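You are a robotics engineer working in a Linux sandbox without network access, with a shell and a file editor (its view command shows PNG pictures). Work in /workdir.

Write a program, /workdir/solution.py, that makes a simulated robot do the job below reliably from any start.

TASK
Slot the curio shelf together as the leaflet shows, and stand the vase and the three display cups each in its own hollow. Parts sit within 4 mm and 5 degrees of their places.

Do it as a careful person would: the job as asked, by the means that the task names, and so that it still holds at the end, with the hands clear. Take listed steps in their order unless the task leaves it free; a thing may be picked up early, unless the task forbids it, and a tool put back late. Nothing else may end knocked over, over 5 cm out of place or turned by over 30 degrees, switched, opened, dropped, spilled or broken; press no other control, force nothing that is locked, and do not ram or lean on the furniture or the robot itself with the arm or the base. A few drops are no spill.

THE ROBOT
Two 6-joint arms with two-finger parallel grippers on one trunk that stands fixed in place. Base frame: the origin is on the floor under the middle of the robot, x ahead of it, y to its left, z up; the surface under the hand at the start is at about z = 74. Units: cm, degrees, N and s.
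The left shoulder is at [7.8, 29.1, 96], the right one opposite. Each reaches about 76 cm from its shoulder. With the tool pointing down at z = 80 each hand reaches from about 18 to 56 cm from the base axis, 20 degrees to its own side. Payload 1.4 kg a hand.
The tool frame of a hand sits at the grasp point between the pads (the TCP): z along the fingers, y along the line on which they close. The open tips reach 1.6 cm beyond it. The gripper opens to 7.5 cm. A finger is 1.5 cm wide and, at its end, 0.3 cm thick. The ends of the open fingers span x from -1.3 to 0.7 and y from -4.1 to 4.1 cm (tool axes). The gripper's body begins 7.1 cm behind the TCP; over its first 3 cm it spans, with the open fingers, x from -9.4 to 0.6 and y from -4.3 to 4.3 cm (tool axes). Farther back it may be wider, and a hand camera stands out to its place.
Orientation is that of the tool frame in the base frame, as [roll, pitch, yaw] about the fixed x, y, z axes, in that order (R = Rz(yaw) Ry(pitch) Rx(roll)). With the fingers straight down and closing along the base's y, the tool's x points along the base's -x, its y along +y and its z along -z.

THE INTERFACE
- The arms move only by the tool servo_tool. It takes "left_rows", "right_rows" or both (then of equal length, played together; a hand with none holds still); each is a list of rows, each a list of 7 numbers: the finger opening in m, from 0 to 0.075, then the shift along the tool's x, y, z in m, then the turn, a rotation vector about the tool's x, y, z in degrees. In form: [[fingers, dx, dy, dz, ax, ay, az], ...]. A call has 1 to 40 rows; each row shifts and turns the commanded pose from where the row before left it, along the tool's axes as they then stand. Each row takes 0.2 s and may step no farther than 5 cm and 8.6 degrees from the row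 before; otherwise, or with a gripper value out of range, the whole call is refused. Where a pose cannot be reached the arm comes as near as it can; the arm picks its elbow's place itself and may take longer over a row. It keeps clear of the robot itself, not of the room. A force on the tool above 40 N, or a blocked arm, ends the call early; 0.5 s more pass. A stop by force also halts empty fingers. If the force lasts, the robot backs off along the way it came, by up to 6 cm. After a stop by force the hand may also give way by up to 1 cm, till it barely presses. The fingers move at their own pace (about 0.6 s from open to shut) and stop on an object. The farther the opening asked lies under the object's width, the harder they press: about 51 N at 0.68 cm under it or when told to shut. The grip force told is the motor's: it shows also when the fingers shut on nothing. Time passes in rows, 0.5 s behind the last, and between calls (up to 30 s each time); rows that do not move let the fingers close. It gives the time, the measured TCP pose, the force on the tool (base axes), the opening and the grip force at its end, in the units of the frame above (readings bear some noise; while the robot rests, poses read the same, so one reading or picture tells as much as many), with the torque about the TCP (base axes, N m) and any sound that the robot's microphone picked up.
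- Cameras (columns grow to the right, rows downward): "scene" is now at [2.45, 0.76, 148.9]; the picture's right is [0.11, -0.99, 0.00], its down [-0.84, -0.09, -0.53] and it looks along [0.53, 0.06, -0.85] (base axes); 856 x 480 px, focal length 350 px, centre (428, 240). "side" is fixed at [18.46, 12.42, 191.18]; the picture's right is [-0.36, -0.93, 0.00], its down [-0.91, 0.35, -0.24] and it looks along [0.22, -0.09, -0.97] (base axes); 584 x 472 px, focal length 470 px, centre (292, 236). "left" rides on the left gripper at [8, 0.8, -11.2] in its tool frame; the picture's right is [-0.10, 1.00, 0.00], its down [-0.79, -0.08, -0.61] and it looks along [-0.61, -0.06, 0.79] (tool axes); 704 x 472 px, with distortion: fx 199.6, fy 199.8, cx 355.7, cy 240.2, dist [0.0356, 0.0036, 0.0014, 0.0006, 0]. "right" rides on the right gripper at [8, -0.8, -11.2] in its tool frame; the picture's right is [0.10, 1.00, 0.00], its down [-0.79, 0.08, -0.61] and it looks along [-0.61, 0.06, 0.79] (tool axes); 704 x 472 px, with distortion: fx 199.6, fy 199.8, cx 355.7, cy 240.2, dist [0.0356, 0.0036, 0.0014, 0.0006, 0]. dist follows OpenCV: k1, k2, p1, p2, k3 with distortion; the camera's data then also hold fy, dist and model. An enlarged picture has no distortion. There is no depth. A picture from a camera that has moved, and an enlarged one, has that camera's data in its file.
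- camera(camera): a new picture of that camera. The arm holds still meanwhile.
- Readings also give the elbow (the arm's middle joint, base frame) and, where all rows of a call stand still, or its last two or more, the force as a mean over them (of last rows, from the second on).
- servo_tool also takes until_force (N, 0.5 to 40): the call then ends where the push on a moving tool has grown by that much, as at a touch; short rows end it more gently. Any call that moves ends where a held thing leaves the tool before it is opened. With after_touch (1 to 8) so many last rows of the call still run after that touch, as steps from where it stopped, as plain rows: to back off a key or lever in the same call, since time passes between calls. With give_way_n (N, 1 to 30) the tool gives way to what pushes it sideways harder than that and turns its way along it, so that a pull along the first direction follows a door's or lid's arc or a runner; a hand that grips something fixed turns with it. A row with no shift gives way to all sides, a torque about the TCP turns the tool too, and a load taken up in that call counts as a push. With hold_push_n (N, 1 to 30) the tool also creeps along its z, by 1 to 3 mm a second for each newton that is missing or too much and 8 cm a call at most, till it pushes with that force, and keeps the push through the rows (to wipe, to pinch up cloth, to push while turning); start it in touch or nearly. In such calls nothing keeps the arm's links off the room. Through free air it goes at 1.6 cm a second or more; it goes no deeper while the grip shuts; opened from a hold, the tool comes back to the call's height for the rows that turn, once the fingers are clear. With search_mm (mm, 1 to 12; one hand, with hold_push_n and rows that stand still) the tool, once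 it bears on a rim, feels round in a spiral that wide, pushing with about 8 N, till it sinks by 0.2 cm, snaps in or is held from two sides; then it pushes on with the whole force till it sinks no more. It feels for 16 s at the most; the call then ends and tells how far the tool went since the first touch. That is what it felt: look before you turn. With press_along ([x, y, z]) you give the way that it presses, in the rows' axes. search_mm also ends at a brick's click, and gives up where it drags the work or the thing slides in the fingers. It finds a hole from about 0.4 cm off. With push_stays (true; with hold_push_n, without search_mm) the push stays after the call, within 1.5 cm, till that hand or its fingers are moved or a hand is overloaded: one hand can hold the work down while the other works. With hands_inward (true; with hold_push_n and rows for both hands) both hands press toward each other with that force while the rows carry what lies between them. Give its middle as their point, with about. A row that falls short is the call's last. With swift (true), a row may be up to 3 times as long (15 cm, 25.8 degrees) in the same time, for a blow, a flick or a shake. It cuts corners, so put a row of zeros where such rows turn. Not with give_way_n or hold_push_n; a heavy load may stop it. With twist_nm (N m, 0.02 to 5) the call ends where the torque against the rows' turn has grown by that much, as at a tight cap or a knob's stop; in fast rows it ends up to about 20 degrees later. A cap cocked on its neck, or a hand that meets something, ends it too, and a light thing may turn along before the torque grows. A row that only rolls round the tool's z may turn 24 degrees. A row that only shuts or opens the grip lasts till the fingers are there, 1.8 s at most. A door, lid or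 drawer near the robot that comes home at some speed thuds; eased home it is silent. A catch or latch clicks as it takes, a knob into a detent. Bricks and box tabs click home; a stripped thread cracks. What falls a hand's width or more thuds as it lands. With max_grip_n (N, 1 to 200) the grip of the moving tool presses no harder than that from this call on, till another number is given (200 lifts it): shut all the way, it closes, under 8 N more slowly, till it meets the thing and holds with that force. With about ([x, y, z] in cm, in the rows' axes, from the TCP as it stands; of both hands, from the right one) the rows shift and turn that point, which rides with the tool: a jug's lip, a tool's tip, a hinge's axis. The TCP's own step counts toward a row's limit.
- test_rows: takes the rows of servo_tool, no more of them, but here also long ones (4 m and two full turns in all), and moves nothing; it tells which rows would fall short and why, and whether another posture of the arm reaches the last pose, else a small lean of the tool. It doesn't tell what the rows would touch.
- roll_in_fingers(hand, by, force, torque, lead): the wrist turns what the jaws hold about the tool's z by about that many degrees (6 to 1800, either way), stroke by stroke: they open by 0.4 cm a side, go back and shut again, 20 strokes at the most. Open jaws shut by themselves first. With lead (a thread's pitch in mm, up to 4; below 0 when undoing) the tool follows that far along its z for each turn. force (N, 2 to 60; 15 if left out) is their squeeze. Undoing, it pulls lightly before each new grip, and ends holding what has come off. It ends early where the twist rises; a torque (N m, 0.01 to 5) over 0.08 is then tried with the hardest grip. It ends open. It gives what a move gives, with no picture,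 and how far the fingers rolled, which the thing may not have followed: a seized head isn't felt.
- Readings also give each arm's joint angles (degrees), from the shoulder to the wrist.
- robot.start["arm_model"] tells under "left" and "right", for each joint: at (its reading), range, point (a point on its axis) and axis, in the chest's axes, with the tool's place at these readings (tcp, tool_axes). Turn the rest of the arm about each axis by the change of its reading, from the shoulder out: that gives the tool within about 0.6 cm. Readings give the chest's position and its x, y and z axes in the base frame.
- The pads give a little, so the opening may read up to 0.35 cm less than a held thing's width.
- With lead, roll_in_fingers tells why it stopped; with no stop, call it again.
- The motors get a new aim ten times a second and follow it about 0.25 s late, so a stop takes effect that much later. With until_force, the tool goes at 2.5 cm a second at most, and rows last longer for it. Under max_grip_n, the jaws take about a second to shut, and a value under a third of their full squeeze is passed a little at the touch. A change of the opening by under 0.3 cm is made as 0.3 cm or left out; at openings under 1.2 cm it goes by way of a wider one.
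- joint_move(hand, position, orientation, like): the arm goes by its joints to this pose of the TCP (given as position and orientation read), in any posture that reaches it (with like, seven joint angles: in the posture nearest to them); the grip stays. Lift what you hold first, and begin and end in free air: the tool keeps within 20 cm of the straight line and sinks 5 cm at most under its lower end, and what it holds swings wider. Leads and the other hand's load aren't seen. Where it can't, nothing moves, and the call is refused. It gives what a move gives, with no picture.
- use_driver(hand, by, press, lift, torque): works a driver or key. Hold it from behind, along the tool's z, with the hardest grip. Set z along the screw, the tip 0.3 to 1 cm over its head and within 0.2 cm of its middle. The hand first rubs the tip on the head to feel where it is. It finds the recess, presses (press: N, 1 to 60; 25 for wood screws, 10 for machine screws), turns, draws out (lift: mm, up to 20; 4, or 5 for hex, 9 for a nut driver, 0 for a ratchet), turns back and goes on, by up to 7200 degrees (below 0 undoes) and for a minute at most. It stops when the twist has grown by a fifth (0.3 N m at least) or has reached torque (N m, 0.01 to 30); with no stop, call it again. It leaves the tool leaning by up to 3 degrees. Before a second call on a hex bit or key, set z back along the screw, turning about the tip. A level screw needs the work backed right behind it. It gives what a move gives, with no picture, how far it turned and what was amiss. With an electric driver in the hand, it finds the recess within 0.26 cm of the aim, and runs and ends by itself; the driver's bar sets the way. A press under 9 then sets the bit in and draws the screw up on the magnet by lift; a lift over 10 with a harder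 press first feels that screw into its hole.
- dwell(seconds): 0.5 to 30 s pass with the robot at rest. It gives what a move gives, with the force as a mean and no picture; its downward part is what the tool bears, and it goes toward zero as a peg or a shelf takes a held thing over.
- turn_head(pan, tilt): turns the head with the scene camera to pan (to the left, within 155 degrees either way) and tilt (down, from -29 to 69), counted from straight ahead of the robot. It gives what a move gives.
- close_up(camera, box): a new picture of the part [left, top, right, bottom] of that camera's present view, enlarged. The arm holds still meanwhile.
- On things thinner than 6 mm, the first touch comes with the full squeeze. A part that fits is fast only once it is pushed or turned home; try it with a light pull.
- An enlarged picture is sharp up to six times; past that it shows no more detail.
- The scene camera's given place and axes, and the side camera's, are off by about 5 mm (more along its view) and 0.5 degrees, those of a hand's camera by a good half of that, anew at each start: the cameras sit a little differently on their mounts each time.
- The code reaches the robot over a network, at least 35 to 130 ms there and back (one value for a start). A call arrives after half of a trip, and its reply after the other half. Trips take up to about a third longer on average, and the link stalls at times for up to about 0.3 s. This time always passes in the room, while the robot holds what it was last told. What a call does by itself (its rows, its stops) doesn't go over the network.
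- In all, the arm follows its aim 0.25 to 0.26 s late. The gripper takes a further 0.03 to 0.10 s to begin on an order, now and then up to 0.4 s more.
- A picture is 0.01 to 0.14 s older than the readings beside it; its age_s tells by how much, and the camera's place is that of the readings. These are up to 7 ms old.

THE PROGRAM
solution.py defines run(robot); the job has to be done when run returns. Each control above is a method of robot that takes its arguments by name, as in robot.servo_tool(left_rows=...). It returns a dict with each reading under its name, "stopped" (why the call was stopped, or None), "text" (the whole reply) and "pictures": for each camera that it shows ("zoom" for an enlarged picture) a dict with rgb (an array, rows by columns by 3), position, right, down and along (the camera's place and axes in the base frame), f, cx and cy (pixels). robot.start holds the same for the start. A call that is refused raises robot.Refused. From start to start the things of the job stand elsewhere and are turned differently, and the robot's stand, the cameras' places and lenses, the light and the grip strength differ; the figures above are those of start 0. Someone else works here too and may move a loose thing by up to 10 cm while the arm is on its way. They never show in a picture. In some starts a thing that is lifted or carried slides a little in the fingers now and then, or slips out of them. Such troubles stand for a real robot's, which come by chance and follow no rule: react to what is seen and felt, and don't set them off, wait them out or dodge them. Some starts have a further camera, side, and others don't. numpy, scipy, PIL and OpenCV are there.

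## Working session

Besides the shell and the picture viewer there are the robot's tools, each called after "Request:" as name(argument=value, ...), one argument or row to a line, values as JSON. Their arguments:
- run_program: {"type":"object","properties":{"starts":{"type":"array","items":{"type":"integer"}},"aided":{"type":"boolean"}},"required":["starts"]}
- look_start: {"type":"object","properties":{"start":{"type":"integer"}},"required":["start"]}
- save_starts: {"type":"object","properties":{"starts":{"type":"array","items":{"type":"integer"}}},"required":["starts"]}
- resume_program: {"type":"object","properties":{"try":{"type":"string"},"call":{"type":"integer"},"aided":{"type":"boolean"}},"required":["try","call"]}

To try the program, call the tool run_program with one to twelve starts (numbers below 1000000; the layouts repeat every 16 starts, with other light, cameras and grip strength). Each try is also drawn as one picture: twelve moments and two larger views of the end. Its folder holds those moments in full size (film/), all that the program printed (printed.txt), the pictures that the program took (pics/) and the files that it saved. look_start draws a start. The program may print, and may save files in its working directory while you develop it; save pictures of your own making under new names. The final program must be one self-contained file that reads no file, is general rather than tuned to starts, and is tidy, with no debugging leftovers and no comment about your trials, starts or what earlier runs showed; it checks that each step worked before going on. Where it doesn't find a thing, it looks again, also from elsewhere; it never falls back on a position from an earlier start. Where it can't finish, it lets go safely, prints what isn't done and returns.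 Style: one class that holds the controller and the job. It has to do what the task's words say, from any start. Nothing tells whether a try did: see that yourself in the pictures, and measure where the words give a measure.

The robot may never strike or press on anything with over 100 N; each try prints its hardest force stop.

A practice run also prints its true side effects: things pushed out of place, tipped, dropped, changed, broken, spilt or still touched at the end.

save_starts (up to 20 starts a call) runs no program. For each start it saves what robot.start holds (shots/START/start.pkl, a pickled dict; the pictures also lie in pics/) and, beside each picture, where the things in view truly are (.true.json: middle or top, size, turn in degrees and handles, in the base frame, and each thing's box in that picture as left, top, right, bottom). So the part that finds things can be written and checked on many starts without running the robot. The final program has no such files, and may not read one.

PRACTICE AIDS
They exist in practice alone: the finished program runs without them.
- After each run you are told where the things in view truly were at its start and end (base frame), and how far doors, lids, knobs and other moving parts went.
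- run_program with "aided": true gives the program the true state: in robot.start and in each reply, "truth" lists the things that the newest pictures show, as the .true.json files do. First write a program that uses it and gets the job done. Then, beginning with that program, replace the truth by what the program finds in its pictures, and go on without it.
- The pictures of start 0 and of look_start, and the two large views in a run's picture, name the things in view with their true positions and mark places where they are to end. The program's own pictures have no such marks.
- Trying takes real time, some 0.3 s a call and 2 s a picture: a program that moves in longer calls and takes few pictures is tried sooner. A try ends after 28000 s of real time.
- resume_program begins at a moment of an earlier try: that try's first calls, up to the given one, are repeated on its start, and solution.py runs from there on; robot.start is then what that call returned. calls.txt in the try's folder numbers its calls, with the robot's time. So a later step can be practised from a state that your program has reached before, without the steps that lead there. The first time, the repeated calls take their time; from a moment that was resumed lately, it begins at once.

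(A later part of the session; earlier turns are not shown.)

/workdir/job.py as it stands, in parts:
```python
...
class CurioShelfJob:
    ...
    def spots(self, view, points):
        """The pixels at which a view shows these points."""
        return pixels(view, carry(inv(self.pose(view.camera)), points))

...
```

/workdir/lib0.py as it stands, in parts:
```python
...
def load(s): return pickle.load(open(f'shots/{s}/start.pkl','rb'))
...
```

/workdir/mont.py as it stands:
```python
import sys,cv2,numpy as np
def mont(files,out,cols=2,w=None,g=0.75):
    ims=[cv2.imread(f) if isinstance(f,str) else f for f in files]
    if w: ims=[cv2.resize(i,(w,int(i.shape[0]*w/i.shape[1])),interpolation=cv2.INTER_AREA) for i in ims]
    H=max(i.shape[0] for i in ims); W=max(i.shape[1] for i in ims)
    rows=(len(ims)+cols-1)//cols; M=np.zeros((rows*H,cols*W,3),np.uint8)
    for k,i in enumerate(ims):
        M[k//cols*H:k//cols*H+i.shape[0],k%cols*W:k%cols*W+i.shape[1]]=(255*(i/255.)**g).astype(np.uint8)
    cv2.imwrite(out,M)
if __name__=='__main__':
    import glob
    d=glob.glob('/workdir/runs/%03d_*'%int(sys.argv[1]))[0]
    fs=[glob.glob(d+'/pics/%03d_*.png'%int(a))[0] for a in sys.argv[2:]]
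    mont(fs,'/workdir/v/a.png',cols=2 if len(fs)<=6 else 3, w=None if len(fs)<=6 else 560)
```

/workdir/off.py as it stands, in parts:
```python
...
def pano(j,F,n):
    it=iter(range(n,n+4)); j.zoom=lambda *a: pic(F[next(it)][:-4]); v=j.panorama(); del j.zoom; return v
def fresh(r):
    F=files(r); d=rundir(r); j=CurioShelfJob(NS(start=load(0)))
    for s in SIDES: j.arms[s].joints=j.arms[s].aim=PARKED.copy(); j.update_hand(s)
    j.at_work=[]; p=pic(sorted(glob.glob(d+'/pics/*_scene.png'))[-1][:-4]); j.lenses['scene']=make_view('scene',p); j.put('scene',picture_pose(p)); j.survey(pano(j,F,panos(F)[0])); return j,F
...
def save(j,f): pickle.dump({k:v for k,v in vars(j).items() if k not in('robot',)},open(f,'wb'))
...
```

```bash
cd /workdir; ls runs/044_start240 runs/044_start240/film; cat runs/044_start24*/printed.txt runs/044_start25*/printed.txt; grep -n "^STEPS" -A18 src/b_shapes.py; grep -n "def seat" -A8 src/*.py | head -30
```

```text
runs/044_start240:
calls.txt
film
film.png
pics
printed.txt
solution.py

runs/044_start240/film:
00_0s.png
01_56s.png
02_82s.png
03_146s.png
04_221s.png
05_285s.png
06_408s.png
07_515s.png
08_726s.png
09_1009s.png
10_1120s.png
11_1291s.png
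Setback: the vase isn't where it was.
Setback: the vase isn't where it was.
Setback: the short upright 2 isn't where it was.
219:STEPS = [
220-    ("short upright", -13.5, -0.1, ()), ("short upright", 0.5, -0.1, ()),
221-    ("tall upright", 13.5, -0.1, ()),
222-    ("medium board", -6.5, 7.3, (0, 1)),
223-    ("blue cup", -9.8, 8.5 - HOLLOW_DEPTH, (3,)), ("vase", 7, 0.9, ()),
224-    ("short upright", -5.5, 7.1, (3,)),
225-    ("long board", 4, 14.5, (2, 6)),
226-    ("yellow cup", 3.8, 15.7 - HOLLOW_DEPTH, (7,)),
227-    ("short upright", -1.2, 14.3, (7,)), ("short upright", 8.8, 14.3, (7,)),
228-    ("short board", 3.8, 21.7, (9, 10)),
229-    ("red cup", 3.8, 22.9 - HOLLOW_DEPTH, (11,)),
230-]
231-
232-
233-def parts_for(step):
234-    return POSTS if STEPS[step][0] == "short upright" else [STEPS[step][0]]
235-
236-
237-def seat(step):
src/b_shapes.py:237:def seat(step):
src/b_shapes.py-238-    """The pose of a step's part in the plinth's frame."""
src/b_shapes.py-239-    return shift(STEPS[step][1], 0, STEPS[step][2] + SHAPES[parts_for(step)[0]].half[2])
src/b_shapes.py-240-
src/b_shapes.py-241-
src/b_shapes.py-242-def rack_seats(name):
src/b_shapes.py-243-    """The poses in which an upright can stand in the rack, in the rack's frame."""
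src/b_shapes.py-244-    x, y = np.transpose(list(product((-6, 0, 6), (-4.8, 4.8))))
src/b_shapes.py-245-    return shift(x, y, 1 - TENON + SHAPES[name].half[2])
--
src/e_world.py:424:    def seats_for(self, name):
src/e_world.py-425-        """The empty seats in which a part could be: the step if it is one, base and pose."""
src/e_world.py-426-        seats = [(step, "plinth", seat(step)) for step in self.ready_steps()
src/e_world.py-427-                 if name in parts_for(step) and "plinth" in self.local]
src/e_world.py-428-        if name in UPRIGHTS and "rack" in self.local:
src/e_world.py-429-            standing = [self.local[other][:2, 3] for other in self.family("rack")
src/e_world.py-430-                        if other not in ("rack", name)]
src/e_world.py-431-            seats += [(None, "rack", pose) for pose in rack_seats(name)
src/e_world.py-432-                      if all(norm(pose[:2, 3] - other) > 2 for other in standing)]
```

View /workdir/runs/044_start244/film.png

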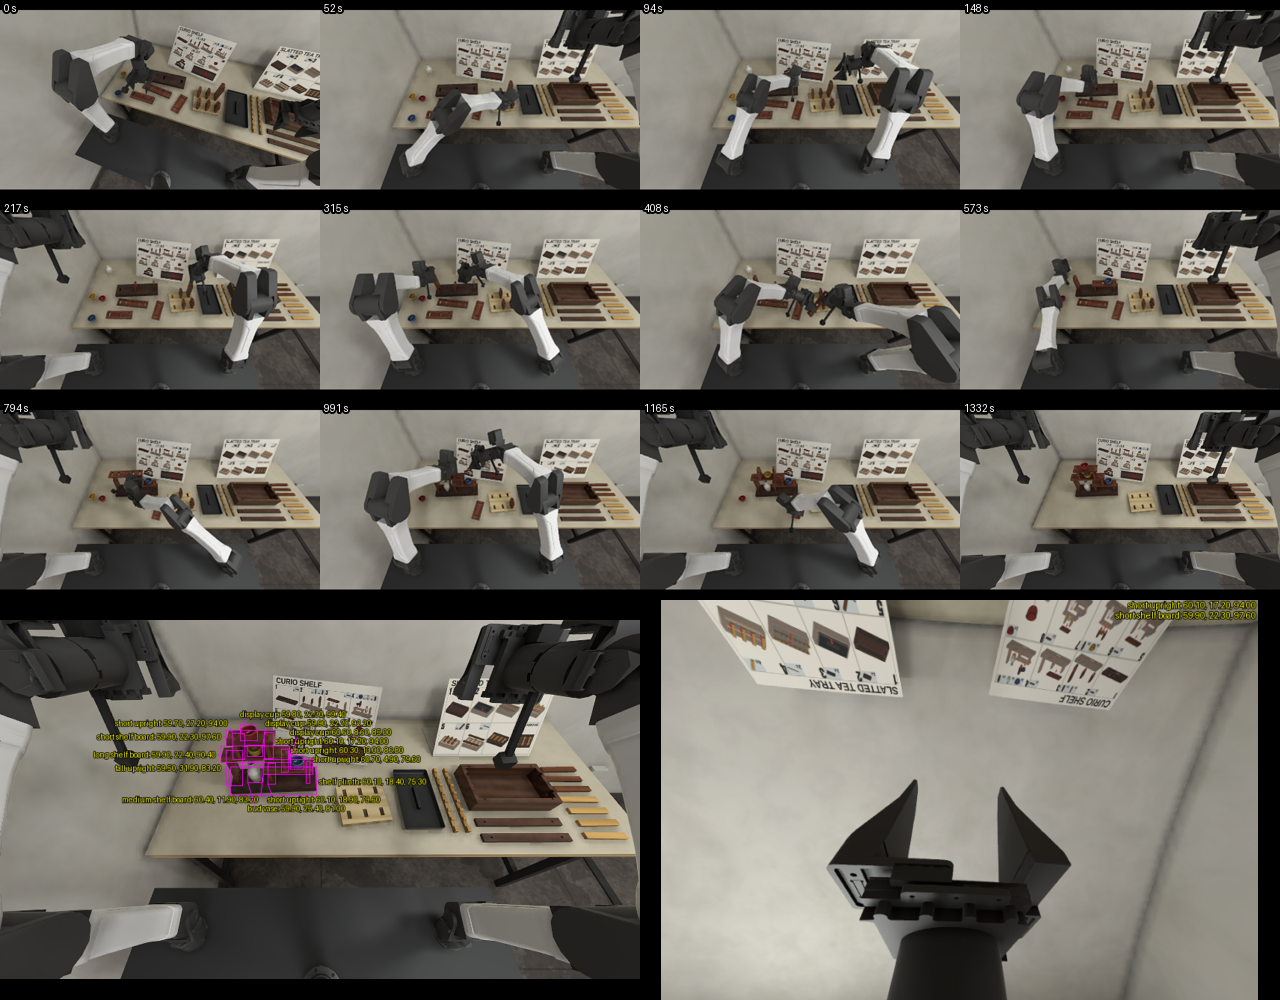

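```bash
cd /workdir && cat > chk44.py <<'EOF'
import numpy as np
# plinth x,y,yaw ; then 13 parts x,y,z,yaw in the order reported (5 short, tall, medium, cup, long, cup, short, cup, vase)
D={
240:"55.1 16.6 -93|55.7 30.0 79.6 -93|55.2 22.0 86.8 -93|55.1 17.8 94.0 -93|55.0 16.0 79.6 -93|54.6 7.8 94.0 -93|54.4 3.1 83.2 -93|55.3 23.0 83.2 -93|55.4 26.2 85.0|54.8 12.5 90.4 -93|54.9 12.7 92.2|54.8 12.7 97.6 -93|54.8 12.8 99.4|54.8 9.7 81.0",
241:"56.6 3.7 -99|55.2 -5.0 94.0 -99|56.8 4.9 94.0 -99|57.5 9.1 86.8 -99|58.7 17.0 79.6 -99|56.5 3.2 79.6 -99|54.4 -9.6 83.2 -99|57.6 10.1 83.2 -99|58.2 13.4 85.0|56.0 -0.3 90.4 -99|56.1 -0.1 92.2|56.0 0.0 97.6 -99|56.0 0.1 99.4|55.5 -3.2 81.0",
242:"56.1 6.8 -81|54.1 20.2 79.6 -81|55.2 12.3 86.8 -82|57.4 -1.9 94.0 -82|56.1 6.4 79.6 -82|55.9 8.0 94.0 -82|58.1 -6.5 83.2 -81|55.1 13.3 83.2 -81|54.7 16.5 85.0|56.7 2.9 90.4 -82|56.7 3.0 92.2|56.7 3.0 97.6 -82|56.7 3.0 99.4|57.1 -0.1 81.0",
243:"52.2 2.6 -88|51.8 16.1 79.6 -88|52.2 3.7 94.0 -88|52.5 -6.3 94.0 -88|52.3 2.1 79.6 -88|52.0 8.1 86.8 -88|52.7 -10.9 83.2 -88|52.0 9.1 83.2 -88|51.8 12.3 85.0|52.3 -1.4 90.4 -88|52.4 -1.2 92.2|52.3 -1.3 97.6 -89|52.3 -1.2 99.4|52.4 -4.5 81.0",
244:"60.1 18.4 92|60.7 4.9 79.6 -87|60.3 13.0 86.8 -88|59.7 27.2 94.0 -88|60.1 18.9 79.6 -88|60.1 17.2 94.0 -88|59.5 31.9 83.2 -88|60.4 11.9 83.2 92|60.6 8.6 85.0|59.9 22.4 90.4 92|59.9 22.2 92.2|59.9 22.3 97.6 -88|59.8 22.3 99.4|59.9 25.4 81.0",
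245:"56.0 5.5 -72|51.7 18.3 79.6 -71|54.2 10.7 86.8 -72|58.7 -2.8 94.0 -72|56.2 5.0 79.6 -72|55.6 6.7 94.0 -73|60.2 -7.3 83.2 -72|53.9 11.6 83.2 -71|52.9 14.7 85.0|57.2 1.7 90.4 -72|57.1 2.0 92.2|57.1 1.9 97.6 -72|57.1 1.9 99.4|58.4 -1.3 81.0",
246:"56.4 7.8 -82|54.6 21.2 79.6 -82|55.8 13.3 86.8 -82|57.6 -0.9 94.0 -82|56.5 7.3 79.6 -83|56.3 9.1 94.0 -83|58.3 -5.6 83.2 -82|55.6 14.3 83.2 -82|55.1 17.4 85.0|57.0 3.9 90.4 -83|57.0 4.0 92.2|57.0 4.1 97.6 -83|56.9 4.1 99.4|57.3 0.9 81.0",
247:"56.7 -2.1 -77|53.6 11.0 79.6 -77|56.4 -1.0 94.0 -77|58.7 -10.7 94.0 -77|56.8 -2.6 79.6 -77|55.4 3.2 86.8 -77|59.8 -15.3 83.2 -77|55.2 4.2 83.2 -77|54.4 7.5 85.0|57.6 -6.0 90.4 -77|57.5 -5.7 92.2|57.6 -5.9 97.6 103|57.6 -5.8 99.4|58.4 -9.0 81.0",
248:"55.1 14.4 -99|55.0 13.9 79.6 -99|53.8 5.7 94.0 -99|55.9 19.8 86.8 -99|57.2 27.7 79.6 -99|55.2 15.6 94.0 -98|53.0 1.1 83.2 -99|56.1 20.8 83.2 -99|56.8 24.1 85.0|54.4 10.4 90.4 -99|54.6 10.6 92.2|54.5 10.6 97.6 -99|54.6 10.6 99.4|54.0 7.5 81.0",
249:"62.6 2.3 -87|61.9 15.8 79.6 -87|62.3 7.8 86.8 -87|63.0 -6.4 94.0 -87|62.6 1.9 79.6 -87|62.5 3.6 94.0 -87|63.3 -11.1 83.2 -87|62.3 8.8 83.2 -87|62.1 12.0 85.0|62.8 -1.6 90.4 -87|62.7 -1.4 92.2|62.7 -1.4 97.6 -87|62.6 -1.5 99.4|62.9 -4.7 81.0",
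250:"55.0 6.0 -79|52.5 19.3 79.6 -80|54.8 7.2 94.0 -80|54.0 11.4 86.8 -80|55.0 5.5 79.6 -80|56.6 -2.6 94.0 -80|57.4 -7.3 83.2 -80|53.8 12.4 83.2 -80|53.3 15.7 85.0|55.7 2.1 90.4 -80|55.7 2.2 92.2|55.7 2.3 97.6 -80|55.6 2.2 99.4|56.3 -0.9 81.0",
251:"53.0 14.0 -90|52.9 27.5 79.6 -90|53.0 13.5 79.6 -90|53.0 15.2 94.0 -90|52.9 19.4 86.8 -90|53.0 5.2 94.0 -90|53.0 0.5 83.2 -90|52.9 20.4 83.2 -90|52.9 23.7 85.0|52.9 9.9 90.4 -90|53.0 10.2 92.2|53.0 10.2 97.6 -90|53.0 10.1 99.4|53.0 7.0 81.0"}
POST=[(-13.5,79.6),(.5,79.6),(-5.5,86.8),(-1.2,94),(8.8,94)]
REST=[(13.5,83.2),(-6.5,83.2),(-9.8,85),(4,90.4),(3.8,92.2),(3.8,97.6),(3.8,99.4),(7,81)]
for k,s in D.items():
    r=[list(map(float,p.split())) for p in s.split('|')]; (px,py,a),r=r[0],r[1:]
    at=lambda x,z:np.array([px+x*np.cos(np.radians(a)),py+x*np.sin(np.radians(a)),z])
    e=[min(np.linalg.norm(at(*q)-p[:3]) for p in r[:5]) for q in POST]+[np.linalg.norm(at(*q)-p[:3]) for q,p in zip(REST,r[5:])]
    y=[abs((p[3]-a+(180 if i in(6,8) else 90))%(360 if i in(6,8) else 180)-(180 if i in(6,8) else 90)) for i,p in enumerate(r) if len(p)>3]
    print(k,'worst %.1f mm'%(10*max(e)),'yaw %.0f'%max(y))
EOF
python chk44.py; ls runs/044_start240/pics | tail -8; tail -6 runs/044_start240/calls.txt | cut -c1-160
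```

```text
240 worst 2.8 mm yaw 0
241 worst 1.5 mm yaw 0
242 worst 1.3 mm yaw 1
243 worst 1.1 mm yaw 1
244 worst 2.0 mm yaw 1
245 worst 2.8 mm yaw 1
246 worst 1.7 mm yaw 1
247 worst 1.5 mm yaw 0
248 worst 1.7 mm yaw 1
249 worst 2.0 mm yaw 0
250 worst 1.9 mm yaw 1
251 worst 1.4 mm yaw 0
649_zoom.json
649_zoom.png
650_zoom.json
650_zoom.png
651_zoom.json
651_zoom.png
652_zoom.json
652_zoom.png
596 1286.8 s servo_tool
597 1290.7 s servo_tool
598 1290.9 s close_up
599 1291.0 s close_up
600 1291.2 s close_up
601 1291.3 s close_up
```

```bash
cd /workdir && cat > end44.py <<'EOF'
import glob,json,numpy as np,sys
from PIL import Image,ImageDraw
from chk44 import D
tiles=[]
for k,s in D.items():
    px,py,_=map(float,s.split('|')[0].split()); best=None
    for f in sorted(glob.glob('runs/044_start%d/pics/*.png'%k))[-4:]:
        c=json.load(open(f[:-4]+'.json')); d=np.array([px,py,88])-c['position']; im=Image.open(f)
        u,v=c['cx']+c['f']*d@c['right']/(d@c['along']),c['cy']+c['f']*d@c['down']/(d@c['along'])
        m=min(u,v,im.width-u,im.height-v)
        if best is None or m>best[0]: best=(m,im,u,v,c['f']/(d@c['along']))
    _,im,u,v,sc=best; t=im.convert('RGB').crop((int(u-20*sc),int(v-16*sc),int(u+20*sc),int(v+16*sc))).resize((400,320)); ImageDraw.Draw(t).text((4,4),str(k),fill='yellow'); tiles.append(np.array(t))
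Image.fromarray(np.vstack([np.hstack(tiles[i:i+4]) for i in (0,4,8)])).save('v/end44.png')
EOF
python end44.py >/dev/null; ls -la v/end44.png
```

```text
-rw-r--r-- 1 agent agent 1388652 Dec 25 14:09 v/end44.png
```

View /workdir/v/end44.png

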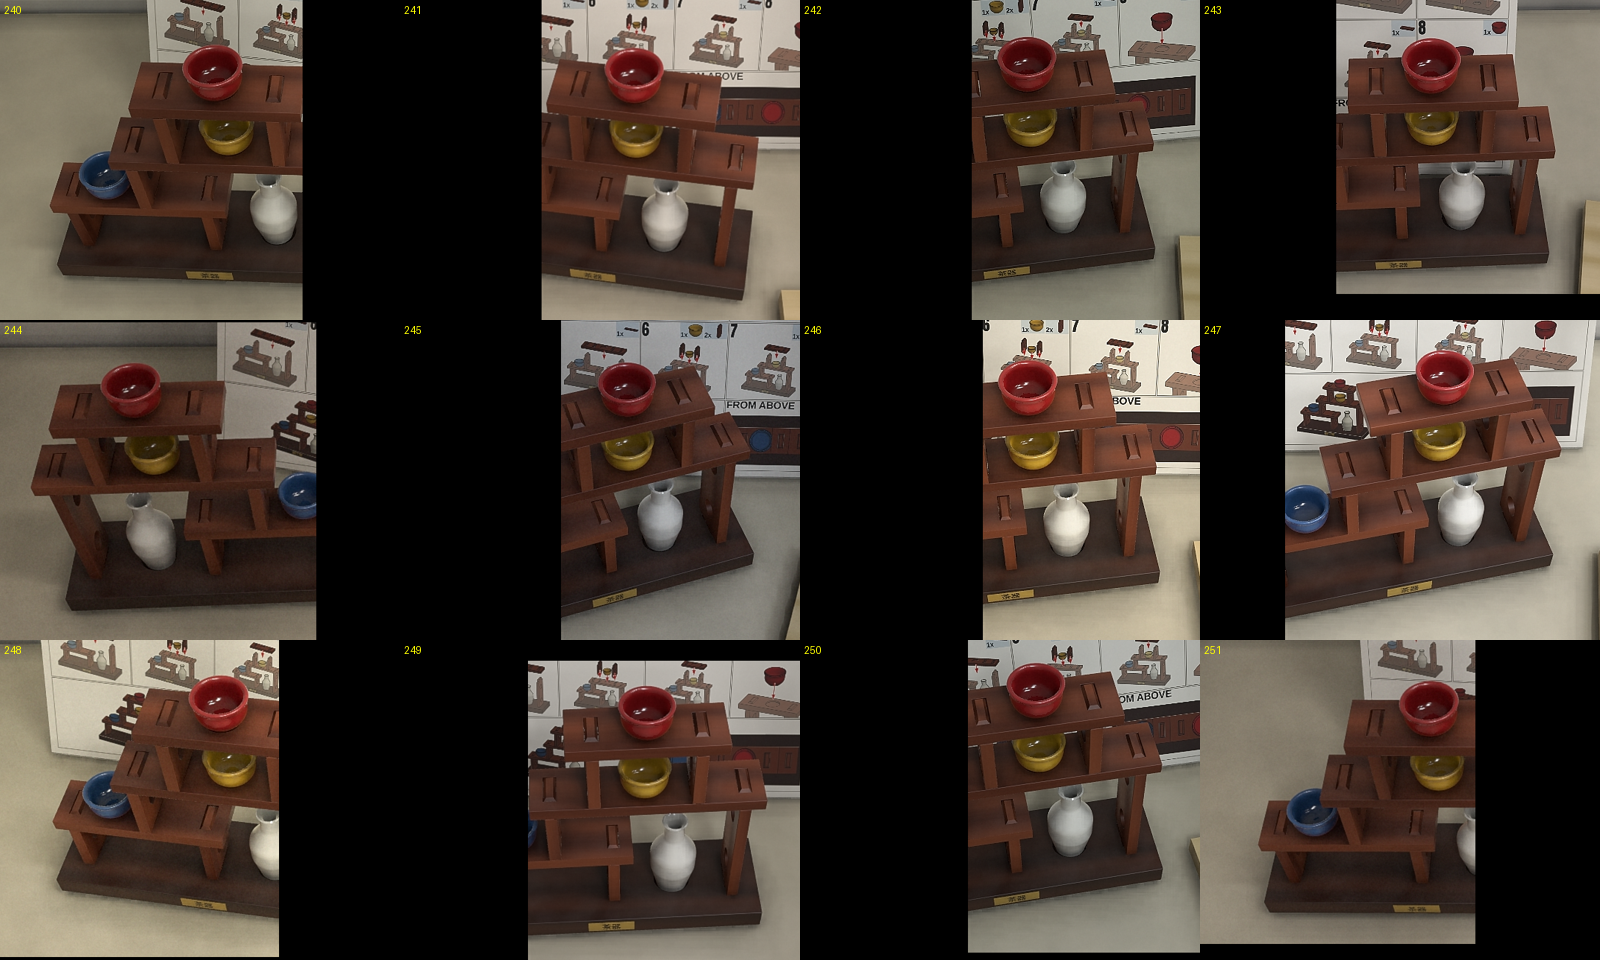

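```bash
cd /workdir && cmp solution.py runs/044_start240/solution.py && echo same && cat src/a_geometry.py | head -120; grep -n "^class \|^def run" solution.py; grep -n -i "trial\|start [0-9]\|layout\|debug\|TODO\|earlier\|run 0" solution.py
```

```text
same
"""Slots the curio shelf together and stands the vase and the cups in their hollows.

The program keeps a model of the parts, the hands and the cameras, and fits its edges to the
pictures. For each step of the leaflet it plans a grip, with a hand-over if need be, brings the
part over its place under the cameras, lowers it and looks whether it sits there. After a
setback it draws back, surveys the table anew and goes on from what it sees.

Lengths are in cm and joint angles in degrees. A pose is a 4 x 4 matrix; a twist is a
shift followed by a rotation vector in radians. Most helpers also take stacks of them.
"""
from contextlib import suppress
from functools import partial
from itertools import pairwise, product
from types import SimpleNamespace

import cv2
import numpy as np
from numpy.linalg import inv, norm
from scipy.linalg import block_diag
from scipy.optimize import nnls
from scipy.spatial import ConvexHull
from scipy.spatial.transform import Rotation

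# ---------------------------------------------------------------------------- geometry

X, Y, Z = np.eye(3)
SAME = np.eye(4)
NO_POINTS = np.empty((0, 3))
DEGREE = np.pi / 180
TABLE = 74.0


def unit(v):
    return v / np.maximum(norm(v, axis=-1, keepdims=True), 1e-12)


def dot(a, b):
    return (a * b).sum(-1)


def twist(v):
    """The pose that a twist leads to."""
    v = np.array(v, float)
    pose = np.tile(SAME, v.shape[:-1] + (1, 1))
    turns = Rotation.from_rotvec(v[..., 3:].reshape(-1, 3)).as_matrix()
    pose[..., :3, :3] = turns.reshape(v.shape[:-1] + (3, 3))
    pose[..., :3, 3] = v[..., :3]
    return pose


def untwist(pose):
    turns = Rotation.from_matrix(pose[..., :3, :3].reshape(-1, 3, 3)).as_rotvec()
    return np.concatenate([pose[..., :3, 3], turns.reshape(pose.shape[:-2] + (3,))], -1)


def nudged(pose, v):
    """The pose after a twist about its own origin, along the axes in which it is given."""
    moved = twist(v + np.zeros(pose.shape[:-2] + (6,)))
    moved[..., :3, :3] = moved[..., :3, :3] @ pose[..., :3, :3]
    moved[..., :3, 3] += pose[..., :3, 3]
    return moved


def offset(start, end):
    """The twist that nudges one pose to another."""
    step = end @ inv(start)
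    step[..., :3, 3] = end[..., :3, 3] - start[..., :3, 3]
    return untwist(step)


def shift(x=0.0, y=0.0, z=0.0):
    return twist(np.stack(np.broadcast_arrays(x, y, z, 0, 0, 0), -1))


def turn(axis, degrees):
    return twist(np.multiply.outer(np.radians(degrees), np.r_[0, 0, 0, axis]))


def frame(axes, origin):
    """The pose with these columns, made exactly orthogonal."""
    u, _, v = np.linalg.svd(axes)
    return np.vstack([np.c_[u @ v, origin], SAME[3]])


def rotate(pose, vectors):
    return vectors @ np.swapaxes(pose[..., :3, :3], -1, -2)


def carry(pose, points):
    return rotate(pose, points) + pose[..., None, :3, 3]


def heading(pose):
    return np.degrees(np.arctan2(pose[..., 1, 0], pose[..., 0, 0]))


def lean(pose):
    return np.degrees(np.arccos(np.clip(pose[..., 2, 2], -1, 1)))


def spread(shifts, degrees):
    """The covariance of a twist with these standard deviations."""
    return np.diag(np.r_[np.ones(3) * shifts, np.ones(3) * degrees * DEGREE] ** 2 + 1e-10)


def stretched(way):
    """The covariance of a shift along a line, with this vector as its standard deviation."""
    return block_diag(np.outer(way, way), np.zeros((3, 3)))


def levered(covariance, lever):
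    """The covariance of the same twists, told about a point this far from their centre."""
    change = np.eye(6)
    change[:3, 3:] = np.cross(np.eye(3), lever).T
    return change @ covariance @ change.T


# ---------------------------------------------------------------------------- the arms

SIDES = {"left": 1, "right": -1}
820:class CurioShelfJob:
2237:def run(robot):
726:def evolve(trials, score, rng):
727:    """Improves the best of these trials by ever smaller random steps; the best comes first."""
728:    trials = trials[np.argsort(-score(trials, 0))[:24]]
730:        steps = rng.normal(size=(len(trials), 800 // len(trials), 6))
731:        brood = trials[:, None] + 0.4 * 0.68 ** age * steps
732:        brood[:, 0] = trials
734:        best = np.argsort(-scores.max(1))[:max(4, int(0.7 * len(trials)))]
735:        trials = brood[best, scores.argmax(1)[best]]
736:    return trials
745:    def moved(trials):
746:        return pixels(view, carry(pose @ twist(trials @ scale.T), points))
748:    def score(trials, age):
749:        u, v = np.moveaxis(np.clip(moved(trials) + 0.5, 0, view.size - 1).astype(int), -1, 0)
752:        return np.average(agreement, -1, norm(directions, axis=1)) - 0.004 * dot(trials, trials)
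754:    trials = np.vstack([np.zeros(6), rng.normal(size=(2000, 6))])
755:    first_tolerance = max(2.0, np.median(norm(moved(trials[:50]) - spots, axis=-1)) / 4)
756:    trials = evolve(trials, score, rng)
757:    places = moved(trials)
758:    distinct = [k for k in range(len(trials))
760:    return twist(trials[distinct] @ scale.T)
1137:        def score(trials, _):
1138:            poses = self.grounded(name, twist(trials * scale))
1142:        trials = self.rng.normal(np.r_[last[:3, 3], 0, 0, 0], np.repeat([7, 2], 3), (20000, 6))
1143:        return list(self.grounded(name, twist(evolve(trials / scale, score, self.rng) * scale)))
```

```bash
cd /workdir && cat pv.py off.py; for s in 240 243 248; do python - <<EOF
import re
L=[l.split() for l in open('runs/044_start$s/calls.txt')]
k=[l[-1] for l in L]
print($s,[ (L[i][0],L[i][1]) for i in range(len(k)-3) if k[i:i+4]==['close_up']*4 and k[i-1]!='close_up'])
EOF
done
```

```text
"""pictures of an unaided run by call number: python pv.py RUN cols n.."""
import sys,glob,cv2,json,numpy as np
from mont import mont
def files(r):
    d=glob.glob('/workdir/runs/%s*'%r)[0]
    calls=[int(l.split()[0]) for l in open(d+'/calls.txt') if 'close_up' in l]; fs=sorted(glob.glob(d+'/pics/*_zoom.png'),key=lambda f:int(f.split('/')[-1].split('_')[0]))
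    return dict(zip(calls,fs))
if __name__=='__main__':
    F=files(sys.argv[1]); ims=[]
    for n in map(int,sys.argv[3:]):
        if n not in F: continue
        im=cv2.imread(F[n]); j=json.load(open(F[n][:-4]+'.json'))
        if j['position'][2]<140: im=np.ascontiguousarray(im[::-1,::-1])
        print(n,np.round(j['position'],1),np.round(j['along'],2),round(j['f']))
        im=cv2.resize(im,(528,354)); cv2.putText(im,str(n),(5,20),0,.7,(0,255,255),2); ims.append(im)
    mont(ims,'/workdir/v/a.png',cols=int(sys.argv[2]),g=.8)
"""offline surveys of an unaided run: job=replay(RUN, last call); runs every panorama in turn with the steps marked as built by hand"""
from rp import *
from pv import files
import json,pickle,copy
def panos(F):
    ns=[n for n in sorted(F) if json.load(open(F[n][:-4]+'.json'))['position'][2]>140]; out=[]; k=0
    while k<len(ns)-3:
        if ns[k+3]==ns[k]+3: out.append(ns[k]); k+=4
        else: k+=1
    return out
def pano(j,F,n):
    it=iter(range(n,n+4)); j.zoom=lambda *a: pic(F[next(it)][:-4]); v=j.panorama(); del j.zoom; return v
def fresh(r):
    F=files(r); d=rundir(r); j=CurioShelfJob(NS(start=load(0)))
    for s in SIDES: j.arms[s].joints=j.arms[s].aim=PARKED.copy(); j.update_hand(s)
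    j.at_work=[]; p=pic(sorted(glob.glob(d+'/pics/*_scene.png'))[-1][:-4]); j.lenses['scene']=make_view('scene',p); j.put('scene',picture_pose(p)); j.survey(pano(j,F,panos(F)[0])); return j,F
def build_to(j,steps,gone):
    posts=iter(gone)
    for k in steps:
        n=next(posts) if STEPS[k][0]=='short upright' else STEPS[k][0]; j.put(n,seat(k),'plinth'); j.built[k]=n
def near(j,*xy): return min(POSTS,key=lambda n:norm(j.pose(n)[:2,3]-xy))
def save(j,f): pickle.dump({k:v for k,v in vars(j).items() if k not in('robot',)},open(f,'wb'))
def back(f): j=CurioShelfJob(NS(start=load(0))); vars(j).update(pickle.load(open(f,'rb'))); return j
if __name__=='__main__':
    j,F=fresh('039_start224'); print(panos(F)[:12]); keep=[near(j,54.5,-16.9),near(j,45.5,-23.8)]
    build_to(j,range(8),[n for n in POSTS if n not in keep]); v=pano(j,F,386); j.survey(v); print(j.pose('yellow cup')[:3,3],'wall',j.room[1].__dict__ if hasattr(j.room[1],'__dict__') else j.room[1]); save(j,'/tmp/s224.pkl'); a=overlay(j,v)
    j,F=fresh('039_start219'); P=panos(F); print(P); keep=[near(j,62.2,-17.8)]; rest=[n for n in POSTS if n not in keep]; print(rest)
    build_to(j,range(9),rest[:3]); j.lose(rest[3]); j.strays[rest[3]]=shift(60,-8,82); v=pano(j,F,P[-1]); j.survey(v); print(rest[3],j.pose(rest[3]),j.pose('rack')); save(j,'/tmp/s219.pkl'); b=overlay(j,v)
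    c=j.spots(v,np.array([[60,-6,76.]]))[0].astype(int); sl=np.s_[max(c[1]-130,0):c[1]+150,c[0]-200:c[0]+200]
    mont([cv2.resize(x,None,fx=2,fy=2,interpolation=cv2.INTER_CUBIC) for x in (b[sl],np.ascontiguousarray(v.rgb[:,:,::-1][sl]))],'/workdir/v/a.png',cols=2,g=.9)
240 [('5', '10.2'), ('49', '114.0'), ('91', '199.7'), ('133', '285.2'), ('190', '408.6'), ('223', '475.2'), ('234', '502.1'), ('267', '573.8'), ('310', '669.1'), ('369', '801.9'), ('402', '868.6'), ('461', '1000.8'), ('509', '1100.9'), ('563', '1219.8'), ('598', '1290.9')]
243 [('5', '10.0'), ('43', '100.2'), ('83', '177.6'), ('125', '258.6'), ('163', '331.4'), ('200', '403.2'), ('209', '425.1'), ('246', '498.9'), ('286', '580.9'), ('345', '703.8'), ('378', '770.1'), ('421', '850.9'), ('466', '942.5'), ('521', '1062.5'), ('559', '1139.2')]
248 [('5', '10.2'), ('47', '107.4'), ('91', '198.7'), ('129', '274.6'), ('184', '391.0'), ('227', '474.9'), ('263', '549.2'), ('276', '580.0'), ('332', '704.7'), ('387', '828.6'), ('426', '902.0'), ('472', '996.3'), ('527', '1116.4'), ('582', '1233.5'), ('619', '1306.8')]
```

```bash
cd /workdir && cat > sb44.py <<'EOF'
from off import *
ims=[]
for r,a,b in [('044_start240',223,234),('044_start243',200,209),('044_start248',263,276)]:
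    j,F=fresh(r)
    for n in (a,b):
        v=pano(j,F,n); c=j.spots(v,np.array([[52,12,76.]]))[0].astype(int); im=np.ascontiguousarray(v.rgb[:,:,::-1][max(c[1]-380,0):c[1]+300,max(c[0]-620,0):c[0]+620]); im=cv2.resize(im,(780,428)); cv2.putText(im,'%s call %d'%(r[-3:],n),(5,22),0,.7,(0,255,255),2); ims.append(im)
mont(ims,'/workdir/v/a.png',cols=2,g=.9)
EOF
python sb44.py
```

```text
(no output)
```

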